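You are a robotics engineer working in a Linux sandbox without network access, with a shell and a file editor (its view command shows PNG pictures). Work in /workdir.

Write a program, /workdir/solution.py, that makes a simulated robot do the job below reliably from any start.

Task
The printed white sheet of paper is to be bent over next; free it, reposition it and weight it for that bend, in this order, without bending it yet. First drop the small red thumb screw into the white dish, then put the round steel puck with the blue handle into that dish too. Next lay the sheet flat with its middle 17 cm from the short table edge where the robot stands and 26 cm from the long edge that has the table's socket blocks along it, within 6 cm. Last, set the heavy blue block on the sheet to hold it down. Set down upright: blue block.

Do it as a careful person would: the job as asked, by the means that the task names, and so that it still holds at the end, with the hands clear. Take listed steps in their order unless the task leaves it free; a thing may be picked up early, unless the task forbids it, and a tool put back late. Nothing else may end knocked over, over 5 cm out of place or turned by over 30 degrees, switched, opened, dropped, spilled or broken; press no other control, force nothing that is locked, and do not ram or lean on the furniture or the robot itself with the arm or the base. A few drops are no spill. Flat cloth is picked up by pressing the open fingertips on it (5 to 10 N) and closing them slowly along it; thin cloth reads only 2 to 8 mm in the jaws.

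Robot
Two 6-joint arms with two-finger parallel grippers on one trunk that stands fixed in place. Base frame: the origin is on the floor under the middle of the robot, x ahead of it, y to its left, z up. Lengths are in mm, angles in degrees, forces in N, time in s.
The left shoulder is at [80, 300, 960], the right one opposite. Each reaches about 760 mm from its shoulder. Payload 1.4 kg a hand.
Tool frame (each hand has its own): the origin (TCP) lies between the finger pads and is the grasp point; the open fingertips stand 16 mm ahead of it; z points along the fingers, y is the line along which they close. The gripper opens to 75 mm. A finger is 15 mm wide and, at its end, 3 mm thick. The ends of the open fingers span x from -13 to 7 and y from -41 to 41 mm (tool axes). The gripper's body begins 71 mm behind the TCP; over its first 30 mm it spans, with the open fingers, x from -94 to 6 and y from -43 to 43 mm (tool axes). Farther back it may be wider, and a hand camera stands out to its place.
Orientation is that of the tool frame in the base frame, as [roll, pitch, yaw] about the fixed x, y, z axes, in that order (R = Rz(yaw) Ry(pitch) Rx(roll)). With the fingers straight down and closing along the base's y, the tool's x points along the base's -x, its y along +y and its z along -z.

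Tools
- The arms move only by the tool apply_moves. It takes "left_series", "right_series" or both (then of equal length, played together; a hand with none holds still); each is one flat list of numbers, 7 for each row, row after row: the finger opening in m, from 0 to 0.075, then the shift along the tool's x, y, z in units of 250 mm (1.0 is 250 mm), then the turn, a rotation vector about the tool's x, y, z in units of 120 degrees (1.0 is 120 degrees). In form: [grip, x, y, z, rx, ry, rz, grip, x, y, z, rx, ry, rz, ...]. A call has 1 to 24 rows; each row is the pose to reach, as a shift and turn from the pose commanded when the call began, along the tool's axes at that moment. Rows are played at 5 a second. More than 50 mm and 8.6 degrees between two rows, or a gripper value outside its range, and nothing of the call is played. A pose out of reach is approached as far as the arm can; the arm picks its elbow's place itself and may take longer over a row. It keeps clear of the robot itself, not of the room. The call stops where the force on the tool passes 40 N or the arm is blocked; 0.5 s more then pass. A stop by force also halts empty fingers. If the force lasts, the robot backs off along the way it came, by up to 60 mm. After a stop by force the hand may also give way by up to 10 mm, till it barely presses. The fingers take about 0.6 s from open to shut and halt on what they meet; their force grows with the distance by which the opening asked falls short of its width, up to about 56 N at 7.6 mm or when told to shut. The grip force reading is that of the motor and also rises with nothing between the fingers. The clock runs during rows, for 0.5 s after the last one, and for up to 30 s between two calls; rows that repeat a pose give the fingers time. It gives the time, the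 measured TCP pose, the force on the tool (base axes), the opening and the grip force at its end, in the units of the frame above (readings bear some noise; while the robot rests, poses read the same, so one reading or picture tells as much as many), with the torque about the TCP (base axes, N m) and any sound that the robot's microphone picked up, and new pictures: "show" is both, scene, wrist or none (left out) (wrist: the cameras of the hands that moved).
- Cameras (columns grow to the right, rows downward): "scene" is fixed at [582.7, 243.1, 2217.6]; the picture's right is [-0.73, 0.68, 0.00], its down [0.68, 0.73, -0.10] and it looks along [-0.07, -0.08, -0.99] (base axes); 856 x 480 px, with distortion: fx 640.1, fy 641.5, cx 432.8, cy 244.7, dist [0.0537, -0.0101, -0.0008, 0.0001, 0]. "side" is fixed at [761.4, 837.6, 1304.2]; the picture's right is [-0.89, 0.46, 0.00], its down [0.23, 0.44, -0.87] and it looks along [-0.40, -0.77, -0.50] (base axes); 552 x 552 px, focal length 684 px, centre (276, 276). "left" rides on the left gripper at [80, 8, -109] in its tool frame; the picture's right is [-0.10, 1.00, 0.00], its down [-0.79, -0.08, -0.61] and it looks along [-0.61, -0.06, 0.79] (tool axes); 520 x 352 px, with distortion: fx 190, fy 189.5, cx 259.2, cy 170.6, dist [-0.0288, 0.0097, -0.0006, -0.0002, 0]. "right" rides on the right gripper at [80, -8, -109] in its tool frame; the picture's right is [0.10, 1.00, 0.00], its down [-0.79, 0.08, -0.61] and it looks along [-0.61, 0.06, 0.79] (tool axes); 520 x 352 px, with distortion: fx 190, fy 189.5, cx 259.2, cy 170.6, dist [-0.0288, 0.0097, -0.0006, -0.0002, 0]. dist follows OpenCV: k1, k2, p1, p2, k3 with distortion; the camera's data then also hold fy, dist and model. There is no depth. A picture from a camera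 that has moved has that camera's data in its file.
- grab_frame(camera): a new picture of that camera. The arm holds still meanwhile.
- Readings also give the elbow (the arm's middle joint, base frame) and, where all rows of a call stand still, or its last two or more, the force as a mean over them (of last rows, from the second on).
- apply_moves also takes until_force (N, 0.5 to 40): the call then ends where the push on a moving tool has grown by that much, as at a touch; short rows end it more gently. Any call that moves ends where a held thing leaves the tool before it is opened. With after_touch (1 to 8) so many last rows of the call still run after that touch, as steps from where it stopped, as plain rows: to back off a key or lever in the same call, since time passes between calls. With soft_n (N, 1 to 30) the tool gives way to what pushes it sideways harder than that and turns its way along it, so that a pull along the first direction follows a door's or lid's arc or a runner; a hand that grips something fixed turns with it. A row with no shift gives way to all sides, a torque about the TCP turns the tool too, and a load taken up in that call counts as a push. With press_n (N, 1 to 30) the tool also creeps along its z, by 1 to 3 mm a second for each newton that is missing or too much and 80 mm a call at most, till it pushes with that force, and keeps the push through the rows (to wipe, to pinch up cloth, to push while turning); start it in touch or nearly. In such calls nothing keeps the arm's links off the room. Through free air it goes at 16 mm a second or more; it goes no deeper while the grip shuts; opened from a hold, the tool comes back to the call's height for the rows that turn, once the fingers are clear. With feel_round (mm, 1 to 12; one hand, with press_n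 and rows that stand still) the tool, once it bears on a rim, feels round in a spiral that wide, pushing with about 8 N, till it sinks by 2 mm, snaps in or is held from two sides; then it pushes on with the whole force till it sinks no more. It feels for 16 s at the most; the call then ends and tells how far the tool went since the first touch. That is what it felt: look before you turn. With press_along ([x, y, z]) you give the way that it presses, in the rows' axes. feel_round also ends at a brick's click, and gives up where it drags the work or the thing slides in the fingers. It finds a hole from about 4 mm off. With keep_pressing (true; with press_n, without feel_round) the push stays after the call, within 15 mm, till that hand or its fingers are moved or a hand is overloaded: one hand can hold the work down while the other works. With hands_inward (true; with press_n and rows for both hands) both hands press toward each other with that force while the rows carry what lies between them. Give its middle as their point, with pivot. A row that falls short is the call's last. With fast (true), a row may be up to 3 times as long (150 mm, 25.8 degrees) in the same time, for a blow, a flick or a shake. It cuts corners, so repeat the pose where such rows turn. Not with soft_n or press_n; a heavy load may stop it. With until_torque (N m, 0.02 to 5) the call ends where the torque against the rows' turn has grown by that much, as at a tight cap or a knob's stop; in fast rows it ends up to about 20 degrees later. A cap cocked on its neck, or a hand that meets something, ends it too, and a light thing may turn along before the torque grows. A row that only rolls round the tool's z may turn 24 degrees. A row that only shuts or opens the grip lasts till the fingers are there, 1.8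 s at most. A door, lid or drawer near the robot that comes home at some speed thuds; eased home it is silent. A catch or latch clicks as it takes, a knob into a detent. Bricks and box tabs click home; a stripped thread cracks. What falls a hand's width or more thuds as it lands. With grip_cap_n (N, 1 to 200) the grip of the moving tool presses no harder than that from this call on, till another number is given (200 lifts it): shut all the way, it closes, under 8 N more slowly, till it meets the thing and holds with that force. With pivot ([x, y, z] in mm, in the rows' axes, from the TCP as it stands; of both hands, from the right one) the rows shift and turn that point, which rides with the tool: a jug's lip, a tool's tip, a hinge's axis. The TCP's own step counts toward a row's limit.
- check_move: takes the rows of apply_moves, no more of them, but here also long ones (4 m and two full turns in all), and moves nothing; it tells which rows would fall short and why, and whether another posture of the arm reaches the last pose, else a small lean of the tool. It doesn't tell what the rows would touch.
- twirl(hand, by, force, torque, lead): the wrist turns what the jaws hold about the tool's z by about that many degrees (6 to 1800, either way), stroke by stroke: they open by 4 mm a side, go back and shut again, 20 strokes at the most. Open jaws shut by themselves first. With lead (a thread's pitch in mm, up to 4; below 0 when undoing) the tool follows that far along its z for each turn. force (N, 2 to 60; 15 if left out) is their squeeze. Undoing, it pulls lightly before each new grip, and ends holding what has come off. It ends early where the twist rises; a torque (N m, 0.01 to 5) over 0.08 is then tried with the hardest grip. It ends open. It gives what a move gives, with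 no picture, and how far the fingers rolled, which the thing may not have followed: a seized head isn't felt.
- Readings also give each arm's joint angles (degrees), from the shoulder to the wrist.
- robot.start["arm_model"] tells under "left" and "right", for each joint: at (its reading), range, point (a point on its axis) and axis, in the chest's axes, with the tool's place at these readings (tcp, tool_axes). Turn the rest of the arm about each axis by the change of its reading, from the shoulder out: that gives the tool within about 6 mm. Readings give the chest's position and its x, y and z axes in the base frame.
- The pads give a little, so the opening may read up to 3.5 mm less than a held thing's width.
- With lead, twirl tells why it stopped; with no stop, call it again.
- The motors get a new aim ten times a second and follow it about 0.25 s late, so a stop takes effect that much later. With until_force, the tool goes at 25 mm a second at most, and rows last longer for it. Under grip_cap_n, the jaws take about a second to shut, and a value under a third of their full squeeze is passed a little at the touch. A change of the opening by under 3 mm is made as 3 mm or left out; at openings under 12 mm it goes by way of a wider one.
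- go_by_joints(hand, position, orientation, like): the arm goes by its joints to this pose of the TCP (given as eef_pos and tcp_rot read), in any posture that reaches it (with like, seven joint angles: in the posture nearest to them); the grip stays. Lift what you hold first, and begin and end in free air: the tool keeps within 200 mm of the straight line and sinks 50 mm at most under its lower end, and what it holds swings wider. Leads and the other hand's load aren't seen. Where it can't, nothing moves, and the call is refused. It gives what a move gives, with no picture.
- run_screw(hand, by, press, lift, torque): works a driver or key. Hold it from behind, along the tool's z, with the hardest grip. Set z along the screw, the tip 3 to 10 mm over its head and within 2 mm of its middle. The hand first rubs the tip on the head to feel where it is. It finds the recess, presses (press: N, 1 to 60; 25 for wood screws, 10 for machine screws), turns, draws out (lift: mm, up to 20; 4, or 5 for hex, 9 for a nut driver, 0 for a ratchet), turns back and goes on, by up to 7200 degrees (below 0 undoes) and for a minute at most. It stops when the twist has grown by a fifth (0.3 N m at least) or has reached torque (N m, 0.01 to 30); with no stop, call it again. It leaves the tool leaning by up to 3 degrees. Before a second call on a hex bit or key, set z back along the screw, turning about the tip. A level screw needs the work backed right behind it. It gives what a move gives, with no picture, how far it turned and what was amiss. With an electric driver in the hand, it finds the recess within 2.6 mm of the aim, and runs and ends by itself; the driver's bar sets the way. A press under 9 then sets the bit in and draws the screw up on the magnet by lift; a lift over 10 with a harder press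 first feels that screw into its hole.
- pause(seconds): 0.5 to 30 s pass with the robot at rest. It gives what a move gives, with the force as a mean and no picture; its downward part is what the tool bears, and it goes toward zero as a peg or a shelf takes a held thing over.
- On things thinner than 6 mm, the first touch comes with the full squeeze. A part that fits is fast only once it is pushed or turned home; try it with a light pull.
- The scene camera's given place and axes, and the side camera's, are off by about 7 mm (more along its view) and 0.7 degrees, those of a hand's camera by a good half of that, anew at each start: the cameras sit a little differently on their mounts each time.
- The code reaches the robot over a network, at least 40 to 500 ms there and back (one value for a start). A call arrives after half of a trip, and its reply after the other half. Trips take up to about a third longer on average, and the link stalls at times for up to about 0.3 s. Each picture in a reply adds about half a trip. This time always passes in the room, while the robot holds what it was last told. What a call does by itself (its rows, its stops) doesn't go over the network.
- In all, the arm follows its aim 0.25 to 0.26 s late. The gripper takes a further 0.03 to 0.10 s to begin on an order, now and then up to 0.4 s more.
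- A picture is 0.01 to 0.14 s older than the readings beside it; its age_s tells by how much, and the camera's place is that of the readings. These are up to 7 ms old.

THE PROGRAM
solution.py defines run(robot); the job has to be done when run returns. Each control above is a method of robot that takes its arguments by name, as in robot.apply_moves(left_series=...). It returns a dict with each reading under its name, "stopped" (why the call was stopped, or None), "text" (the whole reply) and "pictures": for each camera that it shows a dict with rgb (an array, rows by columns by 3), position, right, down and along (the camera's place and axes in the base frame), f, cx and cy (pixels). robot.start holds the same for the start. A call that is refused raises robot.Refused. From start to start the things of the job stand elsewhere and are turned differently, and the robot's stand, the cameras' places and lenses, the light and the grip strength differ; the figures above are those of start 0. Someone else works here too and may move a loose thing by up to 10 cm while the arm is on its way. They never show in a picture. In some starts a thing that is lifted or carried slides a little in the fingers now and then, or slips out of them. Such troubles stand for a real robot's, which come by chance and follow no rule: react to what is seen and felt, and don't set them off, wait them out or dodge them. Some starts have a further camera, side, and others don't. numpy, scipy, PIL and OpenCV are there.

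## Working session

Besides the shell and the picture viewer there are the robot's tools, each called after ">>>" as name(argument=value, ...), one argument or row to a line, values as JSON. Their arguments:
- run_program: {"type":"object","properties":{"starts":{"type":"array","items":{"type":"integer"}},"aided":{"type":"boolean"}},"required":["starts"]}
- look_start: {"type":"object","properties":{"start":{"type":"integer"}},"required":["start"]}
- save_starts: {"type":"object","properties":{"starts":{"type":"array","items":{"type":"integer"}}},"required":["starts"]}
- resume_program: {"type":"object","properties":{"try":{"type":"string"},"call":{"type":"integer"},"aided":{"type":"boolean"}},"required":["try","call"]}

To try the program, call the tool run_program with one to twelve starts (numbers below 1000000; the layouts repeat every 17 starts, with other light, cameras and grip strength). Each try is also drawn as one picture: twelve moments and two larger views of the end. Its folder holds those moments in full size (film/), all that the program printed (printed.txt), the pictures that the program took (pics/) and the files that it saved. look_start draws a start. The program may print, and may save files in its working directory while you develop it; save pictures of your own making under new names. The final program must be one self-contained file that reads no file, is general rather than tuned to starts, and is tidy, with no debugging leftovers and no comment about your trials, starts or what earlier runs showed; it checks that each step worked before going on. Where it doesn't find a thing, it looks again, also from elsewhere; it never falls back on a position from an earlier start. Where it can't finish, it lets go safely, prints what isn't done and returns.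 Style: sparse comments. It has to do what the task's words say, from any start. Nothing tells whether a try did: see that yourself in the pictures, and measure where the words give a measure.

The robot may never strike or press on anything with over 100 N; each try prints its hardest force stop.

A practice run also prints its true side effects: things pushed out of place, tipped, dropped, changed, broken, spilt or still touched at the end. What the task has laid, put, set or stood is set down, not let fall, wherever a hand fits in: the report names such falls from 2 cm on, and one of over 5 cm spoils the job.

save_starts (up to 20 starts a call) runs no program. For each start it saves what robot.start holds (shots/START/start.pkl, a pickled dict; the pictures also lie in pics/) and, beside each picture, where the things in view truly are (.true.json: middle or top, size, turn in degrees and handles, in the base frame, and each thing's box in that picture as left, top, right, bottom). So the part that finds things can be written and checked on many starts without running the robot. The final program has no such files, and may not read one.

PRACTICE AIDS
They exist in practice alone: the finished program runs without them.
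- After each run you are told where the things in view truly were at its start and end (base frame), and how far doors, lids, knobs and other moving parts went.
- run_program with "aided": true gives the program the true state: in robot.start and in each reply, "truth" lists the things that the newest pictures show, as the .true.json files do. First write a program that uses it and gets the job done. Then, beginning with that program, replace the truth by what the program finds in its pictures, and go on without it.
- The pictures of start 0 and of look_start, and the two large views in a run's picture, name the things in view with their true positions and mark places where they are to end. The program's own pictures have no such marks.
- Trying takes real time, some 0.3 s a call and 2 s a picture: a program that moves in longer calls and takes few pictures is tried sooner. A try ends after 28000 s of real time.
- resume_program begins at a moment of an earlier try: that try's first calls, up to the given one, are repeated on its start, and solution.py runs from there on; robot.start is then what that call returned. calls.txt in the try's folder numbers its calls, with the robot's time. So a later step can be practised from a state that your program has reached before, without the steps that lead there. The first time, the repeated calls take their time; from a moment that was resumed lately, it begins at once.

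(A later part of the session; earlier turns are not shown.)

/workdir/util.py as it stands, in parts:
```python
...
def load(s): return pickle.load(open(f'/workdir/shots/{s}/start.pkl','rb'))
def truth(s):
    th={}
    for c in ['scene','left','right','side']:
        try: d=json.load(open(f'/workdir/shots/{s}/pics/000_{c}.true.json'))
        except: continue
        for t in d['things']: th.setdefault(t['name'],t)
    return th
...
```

View /workdir/view/o.png

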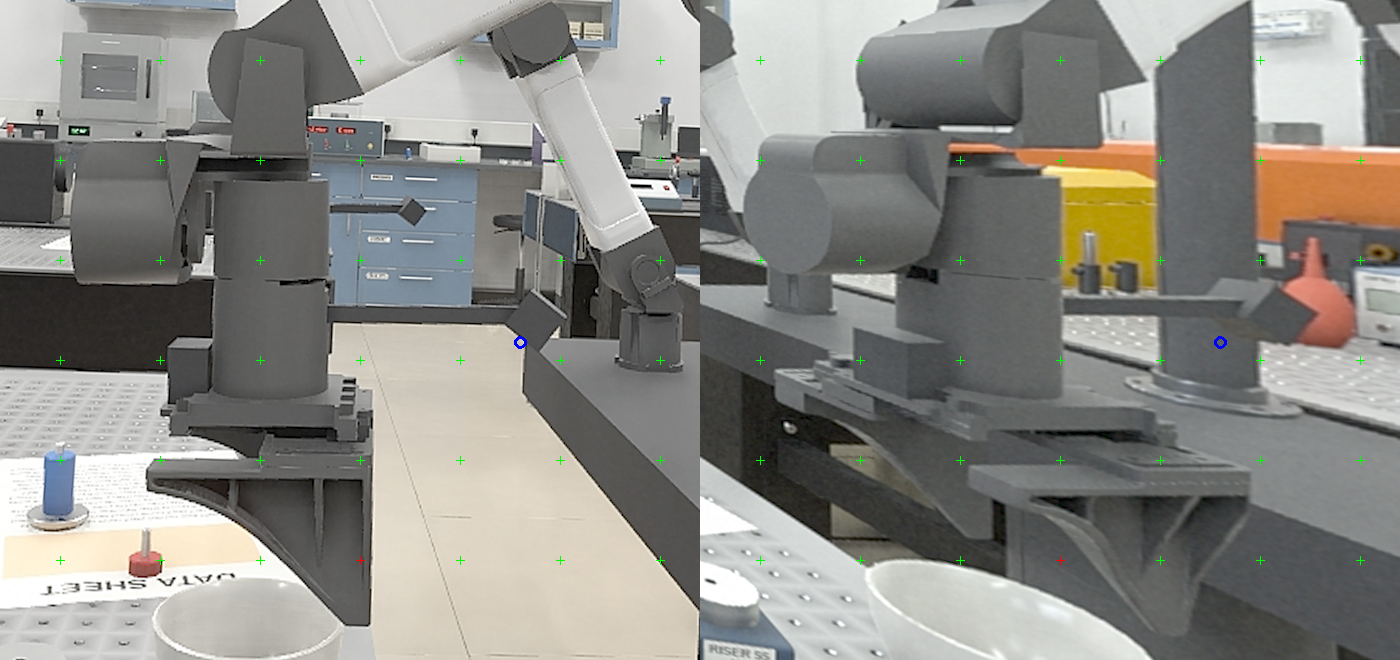

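```bash
cd /workdir; mkdir -p src; cat > src/a_vision.py <<'E'
"""Clear a sheet of paper, slide it to its place and weight it with a block.

The table's grid of holes serves as a ruler: every camera is located against it,
which removes the errors of the camera mounts and of the arms' own readings.
Lengths are in mm and angles in degrees, in the base frame unless said otherwise.
"""
from dataclasses import dataclass
from itertools import product

import cv2
import numpy as np
from numpy.linalg import norm
from scipy import ndimage
from scipy.optimize import least_squares
from scipy.spatial.transform import Rotation

TABLE_Z = 800.0
PITCH = 25.0
WORK_DEPTH = 400.0
GOAL_FROM_CORNER = np.array([170.0, 260.0])
SHEET_HALF = np.array([105.0, 148.5])
DISH_RADIUS, DISH_HEIGHT, DISH_FLOOR = 46.5, 52.0, 7.0
UP = np.array([0.0, 0.0, 1.0])


def turn(vector):
    return Rotation.from_rotvec(vector, degrees=True).as_matrix()


def turn_vector(matrix):
    return Rotation.from_matrix(matrix).as_rotvec(degrees=True)


def bearing(vector):
    return np.degrees(np.arctan2(vector[1], vector[0]))


def wrap(value, period):
    return (value + period / 2) % period - period / 2


def circle(count):
    angles = np.linspace(0, 2 * np.pi, count, endpoint=False)
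    return np.c_[np.cos(angles), np.sin(angles)]


def cylinder(radius, low, high):
    return np.array([[*(radius * xy), z] for xy in circle(20) for z in (low, high)])


def bevelled_box(half, bevel):
    corners = np.array(list(product((-1, 1), repeat=3)))
    return np.vstack([corners * (np.array(half) - bevel * (1 - face)) for face in np.eye(3)])


@dataclass
class Kind:
    body: np.ndarray    # the coloured part, about its own middle
    rests: list         # ways to lie on the table, upright first: (turn, height of that middle)
    radius: float
    height: float


KINDS = {
    "screw": Kind(cylinder(11, -4.5, 4.5), [([0, 0, 0], 4.5), ([0, 114, 0], 12)], 12, 28),
    "puck": Kind(cylinder(10, -19.5, 19.5), [([0, 0, 0], 24.5), ([0, 107, 0], 15.5)], 22, 50),
    "block": Kind(bevelled_box([25, 29, 22], 2), [([0, 0, 0], 22)], 37, 55),
}


@dataclass
class Thing:
    pos: np.ndarray
    yaw: float = 0.0
    upright: bool = True
    misfit: float = 0.0


# ---------------------------------------------------------------- cameras

class View:
    """A picture with its lens and the pose of its camera."""

    def __init__(self, picture):
        self.rgb = picture["rgb"][..., :3].astype(np.float32)
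        self.grey = np.log(self.rgb.mean(2) + 15)
        self.white = np.full(3, 145.0)
        self.pos = np.array(picture["position"], float)
        axes = np.array([picture["right"], picture["down"], picture["along"]], float).T
        self.axes = turn(turn_vector(axes))
        self.focal = np.array([picture["f"], picture.get("fy", picture["f"])], float)
        self.centre = np.array([picture["cx"], picture["cy"]], float)
        self.dist = np.array(picture.get("dist", np.zeros(5)), float)
        self.holes = np.zeros((0, 3))

    def lens(self, local):
        depth = np.maximum(local[..., 2], 1.0)
        x, y = np.clip(local[..., 0] / depth, -9, 9), np.clip(local[..., 1] / depth, -9, 9)
        k1, k2, p1, p2, k3 = self.dist
        r2 = np.minimum(x * x + y * y, 3.5)
        gain = 1 + r2 * (k1 + r2 * (k2 + r2 * k3))
        u = x * gain + 2 * p1 * x * y + p2 * (r2 + 2 * x * x)
        v = y * gain + p1 * (r2 + 2 * y * y) + 2 * p2 * x * y
        return np.stack([u, v], -1) * self.focal + self.centre

    def project(self, points):
        return self.lens((np.asarray(points, float) - self.pos) @ self.axes)

    def rays(self, pixels):
        matrix = np.eye(3)
        matrix[:2, :2], matrix[:2, 2] = np.diag(self.focal), self.centre
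        flat = cv2.undistortPoints(np.array(pixels, float).reshape(-1, 1, 2), matrix, self.dist)[:, 0]
        return np.c_[flat, np.ones(len(flat))] @ self.axes.T

    def on_level(self, pixels, height=0.0):
        rays = self.rays(pixels)
        return self.pos + rays * (TABLE_Z + height - self.pos[2]) / np.minimum(rays[:, 2:], -1e-3)

    def shows(self, points, border=1):
        pixels = self.project(points)
        return np.all((pixels >= border) & (pixels < np.array(self.grey.shape[::-1]) - 1 - border), -1)

    def sample(self, image, points):
        pixels = self.project(points).astype(np.float32)
        return cv2.remap(image, pixels[..., 0], pixels[..., 1], cv2.INTER_LINEAR,
                         borderMode=cv2.BORDER_REPLICATE)


def level_grid(low, high, step, height=0.0):
    x, y = np.meshgrid(np.arange(low[0], high[0], step), np.arange(low[1], high[1], step), indexing="ij")
    return np.stack([x, y, np.full(x.shape, TABLE_Z + height)], -1)


def dark_dots(view):
    """Pixels of small round dark spots, the clearest first."""
    response = 0
    for sigma in (1.2, 2.0):
        smooth = cv2.GaussianBlur(view.grey, (0, 0), sigma)
        uu, vv, uv = (cv2.Sobel(smooth, -1, *order) / 4 for order in ((2, 0), (0, 2), (1, 1)))
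        response = response + sigma ** 2 / 2 * ((uu + vv) / 2 - 1.15 * np.hypot((uu - vv) / 2, uv))
    peaks = (response == ndimage.maximum_filter(response, 5)) & (response > 0.018)
    peaks &= cv2.GaussianBlur(view.grey, (0, 0), 4) > np.log(75)
    v, u = np.array(np.nonzero(peaks[2:-2, 2:-2])) + 2
    top = response[v, u]

    def offset(before, after):
        return 0.5 * (before - after) / np.minimum(before - 2 * top + after, -1e-9)

    pixels = np.c_[u + offset(response[v, u - 1], response[v, u + 1]),
                   v + offset(response[v - 1, u], response[v + 1, u])]
    return pixels[np.argsort(-top)]


def grid_guesses(rays, height, doubt):
    """Camera poses (turn, place over a hole) that put most of the rays on a square grid."""
    scales, yaws = np.linspace(-0.012, 0.012, 17) * doubt, np.radians(np.linspace(-doubt, doubt, 21))
    warps = np.exp(scales[:, None] + 1j * yaws).ravel()
    weights = np.linspace(1, 0.4, len(rays), dtype=np.float32)
    guesses = []
    for tilt in product(np.linspace(-doubt, doubt, 13), repeat=2):
        tipped = rays @ turn([*tilt, 0]).T
        spots = (tipped[:, 0] + 1j * tipped[:, 1]) * height / np.maximum(-tipped[:, 2], 1e-3)
        phase = (warps[:, None] * spots * (2 * np.pi / PITCH)).astype(np.complex64)
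        waves = np.array([np.cos(p) @ weights + 1j * (np.sin(p) @ weights) for p in (phase.real, phase.imag)])
        scores = np.abs(waves).prod(0)
        k = scores.argmax()
        rotation = turn_vector(turn(UP * np.angle(warps[k], deg=True)) @ turn([*tilt, 0]))
        place = -np.angle(waves[:, k]) * PITCH / (2 * np.pi)
        guesses.append((scores[k], np.r_[rotation, place, height * abs(warps[k])]))
    return [pose for _, pose in sorted(guesses, key=lambda guess: -guess[0])[:4]]


def fit_to_grid(view, grid_origin, doubt, reach):
    """Correct the view's pose by the table's holes; False if too few are seen."""
    pixels = dark_dots(view)
    if len(pixels) < 24:
        return False
    spots = view.on_level(pixels)
    near = (norm(spots - view.pos, axis=1) < reach) & np.all(np.abs(spots[:, :2] - [610, 0]) < [280, 600], 1)
    if near.sum() < 24:
        return False
    pixels = pixels[near]
    rays = view.rays(pixels)
    best_pose, best_holes = None, []
    for pose in grid_guesses(rays[:70], view.pos[2] - TABLE_Z, doubt):
        for tolerance, count in ((5, 70), (4, None), (3, None), (2.5, None)):
            turned = rays[:count] @ turn(pose[:3]).T
            spots = pose[3:5] + turned[:, :2] * pose[5] / np.maximum(-turned[:, 2:], 1e-3)
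            hit = norm(wrap(spots, PITCH), axis=1) < tolerance
            if hit.sum() < 10:
                break
            holes = np.c_[np.round(spots[hit] / PITCH) * PITCH, np.zeros(hit.sum())]
            seen = pixels[:count][hit]
            fit = least_squares(lambda p: (view.lens((holes - p[3:]) @ turn(p[:3]) @ view.axes) - seen).ravel(),
                                pose, loss="cauchy", f_scale=0.4, max_nfev=30)
            pose = fit.x
        else:
            holes = holes[norm(fit.fun.reshape(-1, 2), axis=1) < 0.7]
            if len(holes) > len(best_holes):
                best_pose, best_holes = pose, holes
    view.dev = (len(best_holes), len(pixels))  #DEV
    if len(best_holes) < max(22, 0.3 * len(pixels)) or np.abs(best_pose[:3]).max() > 1.3 * doubt:
        return False
    shift = wrap(best_pose[3:5] + grid_origin - view.pos[:2], PITCH)
    view.pos = np.r_[view.pos[:2] + shift, TABLE_Z + best_pose[5]]
    view.axes = turn(best_pose[:3]) @ view.axes
    view.holes = best_holes + view.pos - best_pose[3:]
    view.white = np.median(view.sample(view.rgb, view.holes[None] + [PITCH / 2, PITCH / 4, 0])[0], 0)
    return True


FINGER_TIP = np.array([5.7, 39.5, 14.0])
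FINGER_OUTLINE = np.array([[-20, 0], [-14, -1.2], [-8, -1.8], [-1, -1.7], [0, -0.9], [0, 0.8],
                           [-2, 2.7], [-8, 7.9], [-20, 17.9]])


def fit_mount(view, place, axes):
    """The camera's place in the tool frame, from the open fingertips, and how well they matched."""
    step, corner = 0.25, np.array([-16.75, -8.5])
    shape = np.ones((88, 112), np.float32)
    cv2.fillPoly(shape, [np.round((FINGER_OUTLINE - corner)[:, ::-1] / step).astype(np.int32)], 0)
    shape = cv2.GaussianBlur(shape, (0, 0), 2.5)
    plane = level_grid([-28, 17], [28, 73], step, FINGER_TIP[2] - TABLE_Z)
    lines, through, scores = 0, 0, []
    for mirror in ([1, 1, 1], [1, -1, 1]):
        patch = view.sample(view.grey, (plane * mirror - place) @ axes @ view.axes.T + view.pos)
        _, score, _, (column, row) = cv2.minMaxLoc(cv2.matchTemplate(patch, shape, cv2.TM_CCOEFF_NORMED))
        ray = (plane[row, column] - [*corner, 0]) * mirror - place
        across = np.eye(3) - np.outer(ray, ray) / (ray @ ray)
        lines, through = lines + across, through + across @ (FINGER_TIP * mirror)
        scores.append(score)
    return np.linalg.solve(lines, through), min(scores)


# ---------------------------------------------------------------- finding things

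def find_table_edge(view, axis, sign):
    """The coordinate at which the top ends, beyond its last line of holes."""
    if not len(view.holes):
        return None
    lines, counts = np.unique(np.round(sign * view.holes[:, axis], 1), return_counts=True)
    if counts.max() < 3:
        return None
    last = lines[counts >= 3].max()
    holes = view.holes[np.abs(sign * view.holes[:, axis] - last) < 1]
    steps = np.arange(33.0, 72.0)
    points = holes[:, None] + sign * np.eye(3)[axis] * steps[:, None]
    points = points[view.shows(points).all(1)]
    if len(points) < 2:
        return None
    profile = np.median(np.log(view.sample(view.rgb, points) + 15), 0)
    change = profile[6:] - profile[:-6]
    strength = np.abs(change.mean(1)) + 2 * np.abs(change[:, 0] - change[:, 2])
    strength = ndimage.gaussian_filter1d(strength, 1.5)
    return sign * (last + steps[3 + strength.argmax()]) if strength.max() > 0.12 else None


def colour_margin(view, name):
    """Positive where the picture has the colour of the named thing."""
    r, g, b = np.moveaxis(cv2.GaussianBlur(view.rgb, (0, 0), 0.7) / view.white.astype(np.float32), 2, 0)
    if name == "screw":
        return r - 1.5 * np.maximum(g, b) - 0.08
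    if name == "puck":
        return np.minimum(b - 1.35 * r - 0.15, b - 1.15 * g - 0.17)
    return np.minimum.reduce([b - 1.15 * r - 0.035, 0.3 * (0.85 - g), 0.3 - (b - g)])


def coloured_patches(view, name):
    """Convex outlines, in pixels, of the patches of the thing's colour, with their areas."""
    margin = cv2.resize(colour_margin(view, name), None, fx=3, fy=3, interpolation=cv2.INTER_LINEAR)
    mask = cv2.morphologyEx((margin > 0).astype(np.uint8), cv2.MORPH_OPEN, np.ones((3, 3), np.uint8))
    mask = cv2.morphologyEx(mask, cv2.MORPH_CLOSE, np.ones((7, 7), np.uint8))
    contours = cv2.findContours(mask, cv2.RETR_EXTERNAL, cv2.CHAIN_APPROX_SIMPLE)[0]
    return [((cv2.convexHull(c)[:, 0] - 1) / 3, cv2.contourArea(c) / 9)
            for c in contours if cv2.contourArea(c) > 9 * 14]


def fit_outline(view, outline, kind, rest, floor):
    """Lay the body on the table so that its picture has the given outline."""
    tipped, height = kind.rests[rest]
    body = kind.body @ turn(tipped).T
    sides = circle(32).T
    extents = (outline @ sides).max(0)
    start = view.on_level((outline.min(0) + outline.max(0)) / 2, floor + height)[0]
    pixel_size = (start - view.pos) @ view.axes[:, 2] / view.focal[0]

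    def misfit(p):
        drawn = view.project(body @ turn(UP * p[2]).T + [p[0], p[1], start[2]])
        return np.r_[(drawn @ sides).max(0) + p[3] - extents, np.full(8, p[3])] * pixel_size

    round_body = len(body) == 40
    yaws = range(0, 360, 60) if rest else [0] if round_body else range(0, 180, 30)
    fit = min((least_squares(misfit, [*start[:2], yaw, 0], loss="soft_l1", max_nfev=25) for yaw in yaws),
              key=lambda f: f.cost)
    return Thing(np.r_[fit.x[:2], start[2]], fit.x[2], rest == 0, np.abs(fit.fun).mean())


def find_coloured(view, name, low, high, floor=0.0):
    """The best match for the screw, the puck or the block within the given bounds."""
    kind, found = KINDS[name], []
    for outline, area in coloured_patches(view, name):
        spot = view.on_level((outline.min(0) + outline.max(0)) / 2, floor + kind.rests[0][1])[0]
        if np.any(spot[:2] < low) or np.any(spot[:2] > high):
            continue
        drawn = cv2.convexHull(view.project(kind.body + spot).astype(np.float32))
        if 0.25 < area / max(cv2.contourArea(drawn), 1) < 3:
            found += [fit_outline(view, outline, kind, rest, floor) for rest in range(len(kind.rests))]
    view.found = found  #DEV
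    found = [thing for thing in found if thing.misfit < 1.5 + 0.08 * kind.radius]
    return min(found, key=lambda t: t.misfit if t.upright else 1.5 * t.misfit + 0.4, default=None)


def find_dish(view, low, high):
    """The ring of the rim's size at the rim's height that has a plain, pale inside."""
    step, rim = 2.0, DISH_RADIUS + 12
    points = level_grid(np.array(low) - rim, np.array(high) + rim, step, DISH_HEIGHT - 1)
    colour = view.sample(view.rgb, points) / view.white.astype(np.float32)
    shown = view.shows(points)
    grey = cv2.GaussianBlur(view.sample(view.grey, points), (0, 0), 0.8)
    slope = (np.gradient(grey, axis=0) + 1j * np.gradient(grey, axis=1)) * shown
    edges = slope ** 2 / (np.abs(slope) ** 2 + 0.015 ** 2)
    span = np.arange(-27, 28) * step
    offsets = span[:, None] + 1j * span
    ring = np.exp(-0.5 * ((np.abs(offsets) - DISH_RADIUS) / 2) ** 2)
    ring = ring / ring.sum() * np.exp(2j * np.angle(offsets))
    inside = (np.abs(offsets) < DISH_RADIUS - 6) / np.sum(np.abs(offsets) < DISH_RADIUS - 6)
    pale = (colour.min(2) > 0.55) & (colour.max(2) < 1.3 * colour.min(2)) & shown
    score = sum(cv2.filter2D(part(edges).astype(np.float32), -1, part(ring).copy()) for part in (np.real, np.imag))
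    score *= cv2.filter2D(pale.astype(np.float32), -1, inside) > 0.5
    border = int(rim / step)
    score, points = score[border:-border, border:-border], points[border:-border, border:-border]
    best = np.unravel_index(score.argmax(), score.shape)
    view.dev = (score[best], score[norm(points - points[best], axis=2) > 25].max(initial=0))  #DEV
    if score[best] < 0.3:
        return None
    weights = np.maximum(score - 0.8 * score[best], 0) * (norm(points - points[best], axis=2) < 8)
    return Thing(np.tensordot(weights, points, 2) / weights.sum())


def find_sheet(view, low, high):
    """The rectangle of the sheet's size that is brighter inside than outside all round."""
    step = 3.0
    middle = np.r_[(np.array(low) + high) / 2, TABLE_Z]
    half = norm(np.array(high) - low) / 2 + SHEET_HALF[1]
    square = level_grid([-half] * 2, [half] * 2, step, -TABLE_Z)
    best_score, best = 0, None
    for yaw in np.arange(-90, 90, 2.0):
        points = square @ turn(UP * yaw).T + middle
        grey = view.sample(view.grey, points)
        shown = view.shows(points)
        sides = []
        for axis in (0, 1):
            band = ndimage.uniform_filter1d(grey, 9, 1 - axis)
            rise = sum(np.roll(band, -k, axis) - np.roll(band, k, axis) for k in (1, 2)) / 2
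            rise = np.tanh(rise / 0.3) * shown
            rise = ndimage.uniform_filter1d(rise, int(SHEET_HALF[1 - axis] / step) * 2 - 1, 1 - axis)
            reach = round(SHEET_HALF[axis] / step)
            sides += [np.roll(rise, reach, axis), -np.roll(rise, -reach, axis)]
        score = np.sqrt(np.maximum(sides, 0)).mean(0)
        score *= np.all((points[..., :2] > low) & (points[..., :2] < high), -1)
        at = np.unravel_index(score.argmax(), score.shape)
        if score[at] > best_score:
            best_score, best = score[at], Thing(points[at], yaw)
    view.dev = best_score  #DEV
    return best if best_score > 0.45 else None

E
cat > t7.py <<'E'
from util import load,truth
import sys,time; sys.path.insert(0,'src')
from a_vision import *
np.set_printoptions(precision=1,suppress=True,linewidth=200)
NM=dict(screw='thumb screw',puck='polishing puck',block='riser block',dish='porcelain dish',sheet='data sheet')
L={}
for s in range(80):
    d=load(s); v=View(d['pictures']['scene']); T=truth(s); t0=time.time()
    assert fit_to_grid(v,np.array([22,5.2]),3,2000)
    sc=np.array(T['data sheet']['centre'][:2]); lo=sc+[-175,-450]; hi=lo+[WORK_DEPTH,960]
    for n in NM:
        if n=='dish': t=find_dish(v,lo,hi); q=v.dev
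        elif n=='sheet': t=find_sheet(v,lo,hi); q=[v.dev]
        else: t=find_coloured(v,n,lo,hi); q=[t.misfit,t.upright,len(v.found)] if t else None
        if t is None: print(s,n,'none',q); continue
        e=t.pos[:2]-T[n]['centre'][:2]; ye=wrap(t.yaw-T[n].get('yaw',12),180) if n in('sheet','block') else 0
        if norm(e)>6 or abs(ye)>6 or not t.upright: print(s,n,e,round(ye),np.round(q,2).tolist())
        else: L.setdefault(n,[]).append(np.r_[e,ye,q])
    w=View(d['pictures']['right']); fit_to_grid(w,np.array([22,5.2]),10,450)
    E=[find_table_edge(a,ax,sg) for a,ax,sg in((v,0,-1),(v,1,-1),(v,1,1),(w,0,-1),(w,1,-1))]
    L.setdefault('edges',[]).append([np.nan if e is None else e-r for e,r in zip(E,[lo[0],lo[1],hi[1],lo[0],lo[1]])])
print(time.time()-t0)
np.set_printoptions(precision=2)
for n,a in L.items(): print(n,len(a),*np.nanpercentile(a,[0,50,100],axis=0),np.isnan(a).sum(0))
E
python3 t7.py
```

```text
0 screw none None
0 puck none NoneTraceback (most recent call last):
  File "/workdir/t7.py", line 16, in <module>
    e=t.pos[:2]-T[n]['centre'][:2]; ye=wrap(t.yaw-T[n].get('yaw',12),180) if n in('sheet','block') else 0
                ~^^^
KeyError: 'block'
```

```bash
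cd /workdir; sed -i "s/T=truth(s); t0/T={k:truth(s)[n] for k,n in NM.items()}; t0/" t7.py; python3 t7.py
```

```text
Traceback (most recent call last):
  File "/workdir/t7.py", line 10, in <module>
    sc=np.array(T['data sheet']['centre'][:2]); lo=sc+[-175,-450]; hi=lo+[WORK_DEPTH,960]
                ~^^^^^^^^^^^^^^
KeyError: 'data sheet'
```

```bash
cd /workdir; sed -i "s/T\['data sheet'\]/T['sheet']/" t7.py; python3 t7.py
```

```text
0 screw none None
0 puck none None
0 dish [193.3  17.8] 0 [0.36000001430511475, 0.36000001430511475]
0 sheet [ 61.5 360.5] -12 [0.7099999785423279]
1 dish [107.  -30.8] 0 [0.3700000047683716, 0.3700000047683716]
2 block none None
2 dish [182.1  91.5] 0 [0.3799999952316284, 0.3799999952316284]
6 dish [ -11.9 -530.1] 0 [0.3700000047683716, 0.3499999940395355]
7 dish [ 1.  -6.7] 0 [0.41999998688697815, 0.4099999964237213]
8 dish [169.9  25.6] 0 [0.3700000047683716, 0.33000001311302185]
9 block [-11.   -9.5] 83 [4.21, 1.0, 1.0]
12 dish [ -68.5 -100.9] 0 [0.3499999940395355, 0.33000001311302185]
14 dish [ 56.5 109.9] 0 [0.3700000047683716, 0.3199999928474426]
15 dish [-32.8 -66.8] 0 [0.44999998807907104, 0.38999998569488525]
17 dish [194.4  70. ] 0 [0.3100000023841858, 0.3100000023841858]
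18 dish [108.  -34.3] 0 [0.3700000047683716, 0.3400000035762787]
19 block [-2.4 -0.6] 8 [3.64, 1.0, 1.0]
19 dish [  1.5 151.8] 0 [0.36000001430511475, 0.3499999940395355]
22 block [ -5.3 -11.8] -88 [4.07, 1.0, 1.0]
23 dish [ -11.5 -527.9] 0 [0.38999998569488525, 0.3400000035762787]
24 dish [ 187.2 -165.1] 0 [0.38999998569488525, 0.38999998569488525]
25 dish [151.7  15. ] 0 [0.3199999928474426, 0.3100000023841858]
26 block [-10.3  -9.5] -87 [3.82, 1.0, 1.0]
29 dish [ 24.4 -54.6] 0 [0.4000000059604645, 0.3700000047683716]
31 dish [ 226.5 -198.4] 0 [0.3100000023841858, 0.3100000023841858]
32 dish [ 236.9 -354. ] 0 [0.3199999928474426, 0.30000001192092896]
35 block [ -2.5 -13.9] -89 [3.88, 1.0, 1.0]
35 dish [104.9 -30.1] 0 [0.36000001430511475, 0.3100000023841858]
36 dish [  8.4 131.3] 0 [0.4099999964237213, 0.3700000047683716]
40 dish [ 85.7 120.6] 0 [0.36000001430511475, 0.3400000035762787]
41 dish [-25.7 160.5] 0 [0.4399999976158142, 0.4399999976158142]
42 dish [148.1  24.2] 0 [0.3400000035762787, 0.33000001311302185]
44 block none None
46 dish [ -19.1 -108.3] 0 [0.36000001430511475, 0.3400000035762787]
48 dish [83.6 30.1] 0 [0.3400000035762787, 0.3400000035762787]
49 dish [68.2 71.7] 0 [0.3700000047683716, 0.3100000023841858]
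51 block none None
52 dish [118.8 113.8] 0 [0.33000001311302185, 0.33000001311302185]
53 screw [-1.8 25.3] 0 [0.82, 1.0, 2.0]
53 puck [ 2.  25.4] 0 [1.28, 1.0, 2.0]
53 block none None
53 dish [ 10.7 137.3] 0 [0.4000000059604645, 0.3499999940395355]
53 sheet [-1. 25.] 0 [0.9300000071525574]
54 puck none None
55 block none None
57 dish [ -25.5 -713.5] 0 [0.4000000059604645, 0.3799999952316284]
58 dish [ 200.8 -133.9] 0 [0.4099999964237213, 0.4000000059604645]
59 dish [142.5  25. ] 0 [0.3700000047683716, 0.3499999940395355]
62 screw [ -0.5 -24.9] 0 [0.7, 1.0, 2.0]
62 puck [  0.  -24.5] 0 [0.61, 1.0, 2.0]
62 block [ -0.6 -24.3] 0 [0.95, 1.0, 1.0]
62 dish [ -0.1 -26.3] 0 [0.4300000071525574, 0.3199999928474426]
62 sheet [  0.2 -23.8] 0 [0.9300000071525574]
63 dish [ 15.3 -46.2] 0 [0.41999998688697815, 0.3799999952316284]
65 dish [ -11.8 -136.8] 0 [0.33000001311302185, 0.3199999928474426]
66 puck none None
66 block none None
68 dish [  -5.9 -576.2] 0 [0.3799999952316284, 0.36000001430511475]
69 dish [120.7  11.1] 0 [0.3400000035762787, 0.33000001311302185]
70 dish [-5.1 -4.1] 0 [0.41999998688697815, 0.4000000059604645]
74 dish [41.7 95.3] 0 [0.3499999940395355, 0.3499999940395355]
76 dish [  -0.2 -728.2] 0 [0.38999998569488525, 0.3700000047683716]
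2.976484775543213
block 68 [-2.94 -3.36 -5.69  0.52  1.    1.  ] [-0.42 -0.25  0.03  2.77  1.    1.  ] [0.9  0.7  5.49 4.01 1.   1.  ] [0 0 0 0 0 0]
edges 80 [-16.   -0.8 -24.8 -21.  -12.8] [4.  0.2 0.2 4.  0.2] [  6.  144.2  24.2   4.   52.2] [ 0 33  8  0 16]
screw 77 [-1.5  -0.44  0.    0.22  1.    2.  ] [-0.44  0.27  0.    0.53  1.    4.  ] [0.95 1.61 0.   1.2  1.   8.  ] [0 0 0 0 0 0]
puck 75 [-3.41 -4.42  0.    0.22  1.    2.  ] [1.28 0.35 0.   0.76 1.   2.  ] [3.9  3.6  0.   2.16 1.   2.  ] [0 0 0 0 0 0]
sheet 77 [-2.53 -2.68  0.    0.82] [-1.9   0.26  0.    0.93] [1.03 3.19 0.   0.96] [0 0 0 0]
dish 41 [-3.8  -4.56  0.    0.39  0.29] [-1.27 -0.32  0.    0.59  0.36] [2.02 2.76 0.   0.83 0.42] [0 0 0 0 0]
```

```bash
cd /workdir; cat > t8.py <<'E'
from util import load,truth
import sys,time; sys.path.insert(0,'src')
from a_vision import *
NM=dict(screw='thumb screw',puck='polishing puck',block='riser block',dish='porcelain dish',sheet='data sheet')
ims=[]
for a in sys.argv[1:]:
    s,n,*c=a.split(','); s=int(s); c=c[0] if c else 'scene'
    v=View(load(s)['pictures'][c]); fit_to_grid(v,np.array([22,5.2]),*((3,2000) if c=='scene' else (10,450)))
    T=truth(s)[NM[n]]; u,w=np.round(v.project(T['centre'])).astype(int); r=32
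    im=cv2.resize(cv2.getRectSubPix(v.rgb.astype(np.uint8),(2*r,2*r),(u-.5,w-.5))[:,:,::-1],None,fx=4,fy=4,interpolation=cv2.INTER_CUBIC).copy()
    if n in KINDS:
        m=cv2.resize(cv2.getRectSubPix(colour_margin(v,n),(2*r,2*r),(u-.5,w-.5)),None,fx=4,fy=4)
        cv2.drawContours(im,cv2.findContours((m>0).astype(np.uint8),1,1)[0],-1,(0,255,0))
        if c=='scene':
            P=v.project(KINDS[n].body@turn(UP*T['yaw']).T+[*T['centre'][:2],800+KINDS[n].rests[0][1]])
            cv2.polylines(im,[cv2.convexHull(((P-[u-r,w-r]+.5)*4).astype(np.int32))],True,(0,0,255))
    cv2.putText(im,a,(2,14),0,.5,(255,0,255)); ims.append(im)
while len(ims)%6: ims.append(ims[0]*0)
cv2.imwrite('view/o.png',np.vstack([np.hstack(ims[i:i+6]) for i in range(0,len(ims),6)]))
E
python3 t8.py 0,screw 0,puck 54,puck 66,puck 2,puck 3,puck 9,block 22,block 44,block 51,block 55,block 66,block 0,block 3,block 3,dish 4,dish 11,dish 10,dish 1,block,left 4,block,left 3,puck,right 6,puck,right 4,screw,right 1,screw,left
```

```text
(no output)
```

View /workdir/view/o.png

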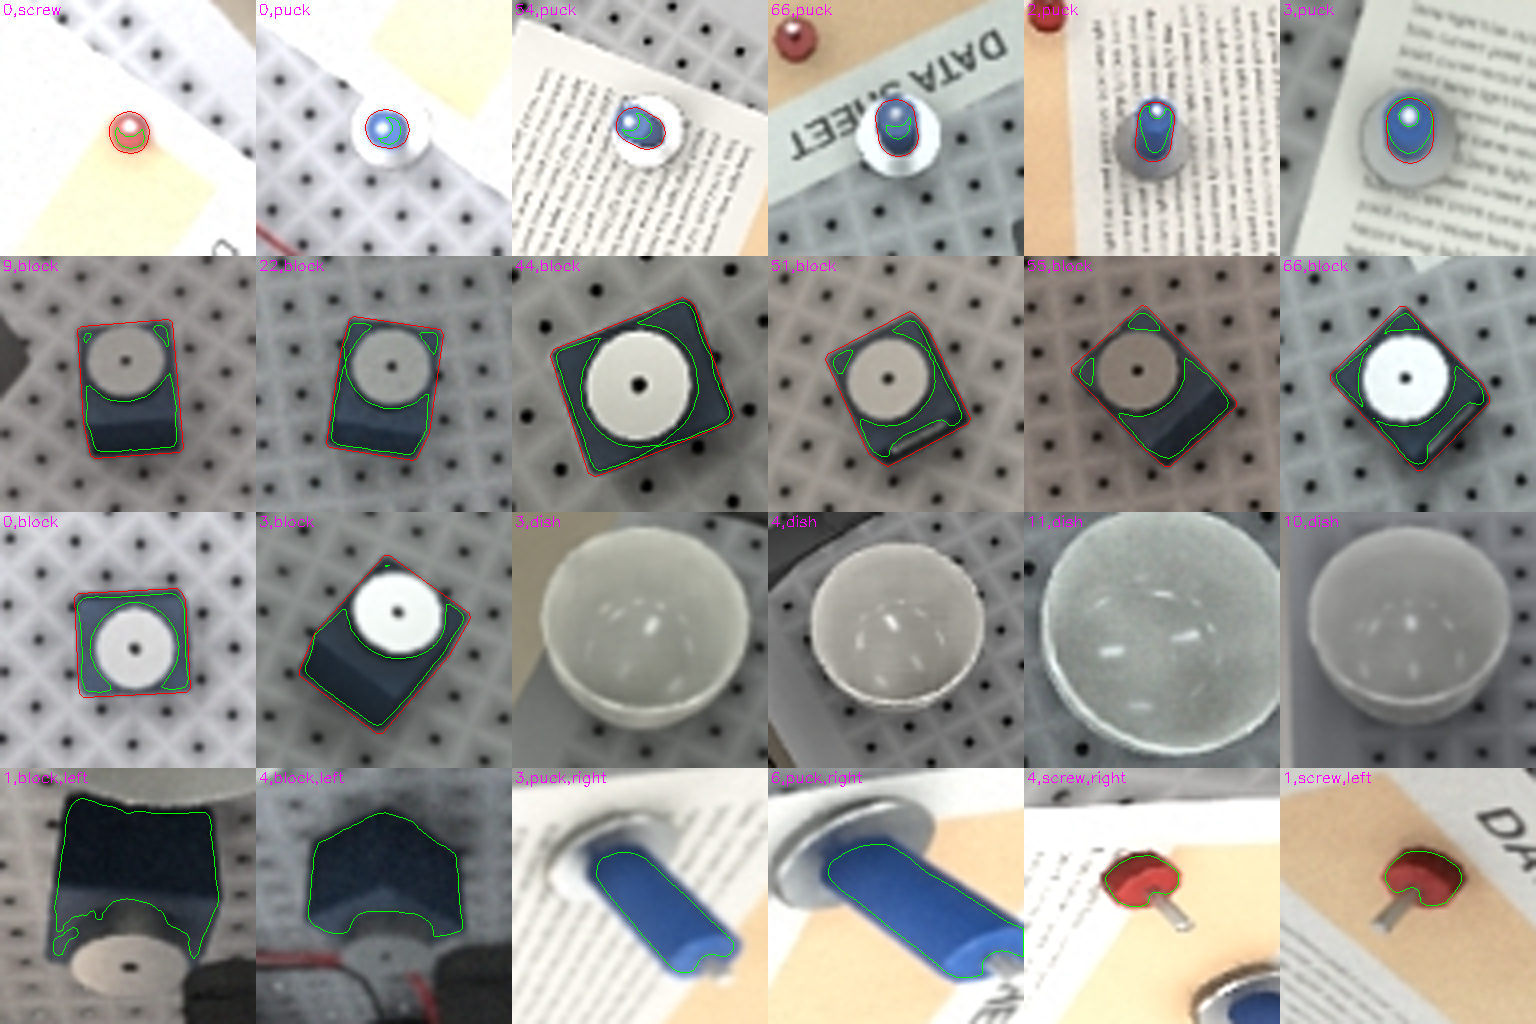

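```bash
cd /workdir; python3 - <<'E'
import re
s=open('src/a_vision.py').read()
s=s.replace('''        return r - 1.5 * np.maximum(g, b) - 0.08
''','''        return np.minimum(r - 2 * g + b, r - g) - 0.2
''').replace('''        return np.minimum(b - 1.35 * r - 0.15, b - 1.15 * g - 0.17)
''','''        return np.minimum(b - 1.15 * r - 0.15, b - g - 0.17)
''')
a=s.index('def coloured_patches'); b=s.index('def fit_outline')
s=s[:a]+'''def coloured_patches(view, name):
    """Outlines, in pixels, of the patches of the thing's colour, the largest first."""
    margin = cv2.resize(colour_margin(view, name), None, fx=3, fy=3, interpolation=cv2.INTER_LINEAR)
    mask = cv2.morphologyEx((margin > 0).astype(np.uint8), cv2.MORPH_OPEN, np.ones((3, 3), np.uint8))
    contours = cv2.findContours(mask, cv2.RETR_EXTERNAL, cv2.CHAIN_APPROX_SIMPLE)[0]
    outlines = [(contour[:, 0].astype(np.float32) - 1) / 3 for contour in contours]
    return sorted((o for o in outlines if cv2.contourArea(o) > 3), key=cv2.contourArea, reverse=True)


'''+s[b:]
a=s.index('    for outline, area in coloured_patches'); b=s.index('    view.found = found')
s=s[:a]+'''    patches = coloured_patches(view, name)
    while patches and cv2.contourArea(patches[0]) > 14:
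        parts = [patches.pop(0)]
        spot = view.on_level((parts[0].min(0) + parts[0].max(0)) / 2, floor + kind.rests[0][1])[0]
        if np.any(spot[:2] < low) or np.any(spot[:2] > high):
            continue
        drawn = cv2.convexHull(view.project(kind.body + spot).astype(np.float32))
        others = []
        for patch in patches:
            belongs = cv2.minEnclosingCircle(np.vstack(parts + [patch]))[1] < cv2.minEnclosingCircle(drawn)[1]
            (parts if belongs else others).append(patch)
        patches = others
        if 0.15 < sum(map(cv2.contourArea, parts)) / max(cv2.contourArea(drawn), 1) < 3:
            found += [fit_outline(view, np.vstack(parts), kind, rest, floor) for rest in range(len(kind.rests))]
'''+s[b:]
a=s.index('def find_dish'); b=s.index('def find_sheet')
s=s[:a]+'''def find_dish(view, low, high):
    """The bright ring of the rim's size, at the rim's height, that hides the holes behind it."""
    step, border = 2.0, 29
    points = level_grid(np.array(low) - border * step, np.array(high) + border * step, step, DISH_HEIGHT - 1)
    shown = view.shows(points)
    grey = cv2.GaussianBlur(view.sample(view.grey, points), (0, 0), 0.7)
    slope = np.array(np.gradient(grey)) * shown
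    slope /= np.hypot(norm(slope, axis=0), 0.015)
    offsets = np.mgrid[-border:border + 1, -border:border + 1] * step
    radius = np.maximum(norm(offsets, axis=0), 1)
    ring = np.exp(-0.5 * ((radius - DISH_RADIUS - 2) / 1.5) ** 2)
    score = -sum(cv2.filter2D(slope[k], -1, ring / ring.sum() * offsets[k] / radius) for k in (0, 1))

    colour = view.rgb / view.white
    plain = ((colour.min(2) > 0.55) & (colour.max(2) < 1.35 * colour.min(2))).astype(np.float32)
    inside = (radius < DISH_RADIUS - 4).astype(np.float32)
    score *= cv2.filter2D(view.sample(plain, points) * shown, -1, inside / inside.sum()) > 0.5
    if len(view.holes):
        holes = view.on_level(view.project(view.holes), DISH_HEIGHT - 1)
        score *= cKDTree(holes).query(points, k=2)[0][..., 1] > DISH_RADIUS - 4

    score, points = score[border:-border, border:-border], points[border:-border, border:-border]
    best = np.unravel_index(score.argmax(), score.shape)
    view.dev = (score[best], score[norm(points - points[best], axis=2) > 25].max(initial=0))  #DEV
    if score[best] < 0.36:
        return None
    weights = np.maximum(score - 0.8 * score[best], 0) * (norm(points - points[best], axis=2) < 8)
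    return Thing(np.tensordot(weights, points, 2) / weights.sum())


'''+s[b:]
s=s.replace('from scipy.spatial.transform','from scipy.spatial import cKDTree\nfrom scipy.spatial.transform')
s=s.replace('''        score *= np.all((points[..., :2] > low) & (points[..., :2] < high), -1)
''','''        score *= np.all((points[..., :2] > low) & (points[..., :2] < high), -1)
        score -= ndimage.uniform_filter(view.sample(bare, points), (2 * SHEET_HALF / step).astype(int) - 6)
''').replace('''    best_score, best = 0, None
''','''    bare = np.zeros_like(view.grey)
    for cell in view.project(view.holes[:, None] + np.c_[circle(8) * PITCH / 2, np.zeros(8)]):
        cv2.fillConvexPoly(bare, np.round(cell).astype(np.int32), 1)
    best_score, best = 0, None
''').replace("that is brighter inside than outside all round","that hides the holes and is brighter than its surround")
open('src/a_vision.py','w').write(s)
E
python3 t7.py | sed 's/np.float32//g' | cut -c1-110
```

```text
0 dish [ -62.8 -140.4] 0 [0.4399999976158142, 0.28999999165534973]
1 dish [ -53.8 -508.3] 0 [0.47999998927116394, 0.41999998688697815]
2 block none None
2 dish [  87.9 -680.2] 0 [0.6000000238418579, 0.5799999833106995]
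6 dish [  12.7 -678.1] 0 [0.44999998807907104, 0.3700000047683716]
8 dish [ -81. -484.] 0 [0.38999998569488525, 0.38999998569488525]
14 dish [  6.3 220.6] 0 [0.5299999713897705, 0.38999998569488525]
15 dish [-47.2 -56.9] 0 [0.46000000834465027, 0.44999998807907104]
17 dish [  77.6 -712.1] 0 [0.5099999904632568, 0.36000001430511475]
18 dish [ -47.3 -540.8] 0 [0.41999998688697815, 0.38999998569488525]
19 block [-2.4 -0.6] 8 [3.64, 1.0, 1.0]
19 dish [ -0.  153.4] 0 [0.4699999988079071, 0.46000000834465027]
23 dish [   7.3 -669.1] 0 [0.44999998807907104, 0.3700000047683716]
24 dish [-23.8 158.4] 0 [0.49000000953674316, 0.3799999952316284]
25 dish [-80.3 -86.4] 0 [0.44999998807907104, 0.4300000071525574]
29 dish [-122.   -52.9] 0 [0.5299999713897705, 0.4099999964237213]
31 dish [ 40.  203.9] 0 [0.4099999964237213, 0.38999998569488525]
32 dish [  52.3 -428.4] 0 [0.36000001430511475, 0.3499999940395355]
34 dish [ -18.4 -116.8] 0 [0.5099999904632568, 0.46000000834465027]
35 dish [  86.1 -412.8] 0 [0.3700000047683716, 0.3700000047683716]
36 dish [-3.8 -4.7] 0 [0.5699999928474426, 0.5]
40 dish [ 84.1 122.4] 0 [0.4699999988079071, 0.4699999988079071]
42 dish [  62.1 -436.2] 0 [0.4000000059604645, 0.38999998569488525]
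46 dish [-124.5 -133. ] 0 [0.5400000214576721, 0.5]
49 dish [ 26.3 104.2] 0 [0.44999998807907104, 0.4300000071525574]
51 dish [ -46.8 -113.5] 0 [0.49000000953674316, 0.4399999976158142]
52 dish [-54.   22.6] 0 [0.49000000953674316, 0.4399999976158142]
53 screw [-0.7 25.1] 0 [0.37, 1.0, 2.0]
53 puck [ 2.  25.4] 0 [0.51, 1.0, 2.0]
53 block [-0.9 23.9] 0 [3.85, 1.0, 1.0]
53 dish [  9.3 139.2] 0 [0.5600000023841858, 0.5099999904632568]
53 sheet [-1. 25.] 0 [0.9200000166893005]
56 dish [313.9 234.7] 0 [0.5, 0.5]
57 dish [334.5 144.3] 0 [0.5099999904632568, 0.47999998927116394]
58 dish [150.4 146. ] 0 [0.4699999988079071, 0.4000000059604645]
59 dish [  57.2 -434.8] 0 [0.3799999952316284, 0.3799999952316284]
62 screw [ -0.5 -24.7] 0 [0.13, 1.0, 2.0]
62 puck [ -0.  -24.4] 0 [0.2, 1.0, 2.0]
62 block [ -0.6 -24.3] 0 [0.95, 1.0, 1.0]
62 dish [ -0.  -25.8] 0 [0.7099999785423279, 0.5299999713897705]
62 sheet [  0.2 -23.8] 0 [0.9300000071525574]
63 dish [-129.7  -35.7] 0 [0.5400000214576721, 0.49000000953674316]
65 dish [ 129.1 -197.8] 0 [0.3799999952316284, 0.36000001430511475]
68 dish [-62.1 -44.6] 0 [0.38999998569488525, 0.36000001430511475]
69 dish [-24.4 145.4] 0 [0.4699999988079071, 0.44999998807907104]
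70 dish [ 72.7 158.1] 0 [0.5099999904632568, 0.47999998927116394]
74 dish [40.3 96.7] 0 [0.47999998927116394, 0.4099999964237213]
76 dish [ -75.8 -108.9] 0 [0.4699999988079071, 0.4399999976158142]
2.855945110321045
screw 78 [-1.   -0.52  0.    0.11  1.    2.  ] [-0.34  0.26  0.    0.24  1.    2.  ] [0.31 0.89 0.   0.53 1.  
puck 78 [-2.47 -2.8   0.    0.12  1.    2.  ] [0.94 0.33 0.   0.36 1.   2.  ] [3.   2.95 0.   0.76 1.   2.  ] 
block 76 [-2.94 -3.36 -3.74  0.52  1.    1.  ] [-0.24  0.12  0.03  0.95  1.    1.  ] [0.9  0.99 4.35 4.01 1.  
sheet 78 [-2.53  0.26  0.    0.6 ] [-1.9   0.26  0.    0.92] [1.03 3.19 0.   0.96] [0 0 0 0]
edges 80 [-16.   -0.8 -24.8 -21.  -12.8] [4.  0.2 0.2 4.  0.2] [  6.  144.2  24.2   4.   52.2] [ 0 33  8  0 16
dish 42 [-1.43 -4.06  0.    0.38  0.34] [-0.12 -0.89  0.    0.72  0.43] [1.07 1.   0.   0.93 0.59] [0 0 0 0 0]
```

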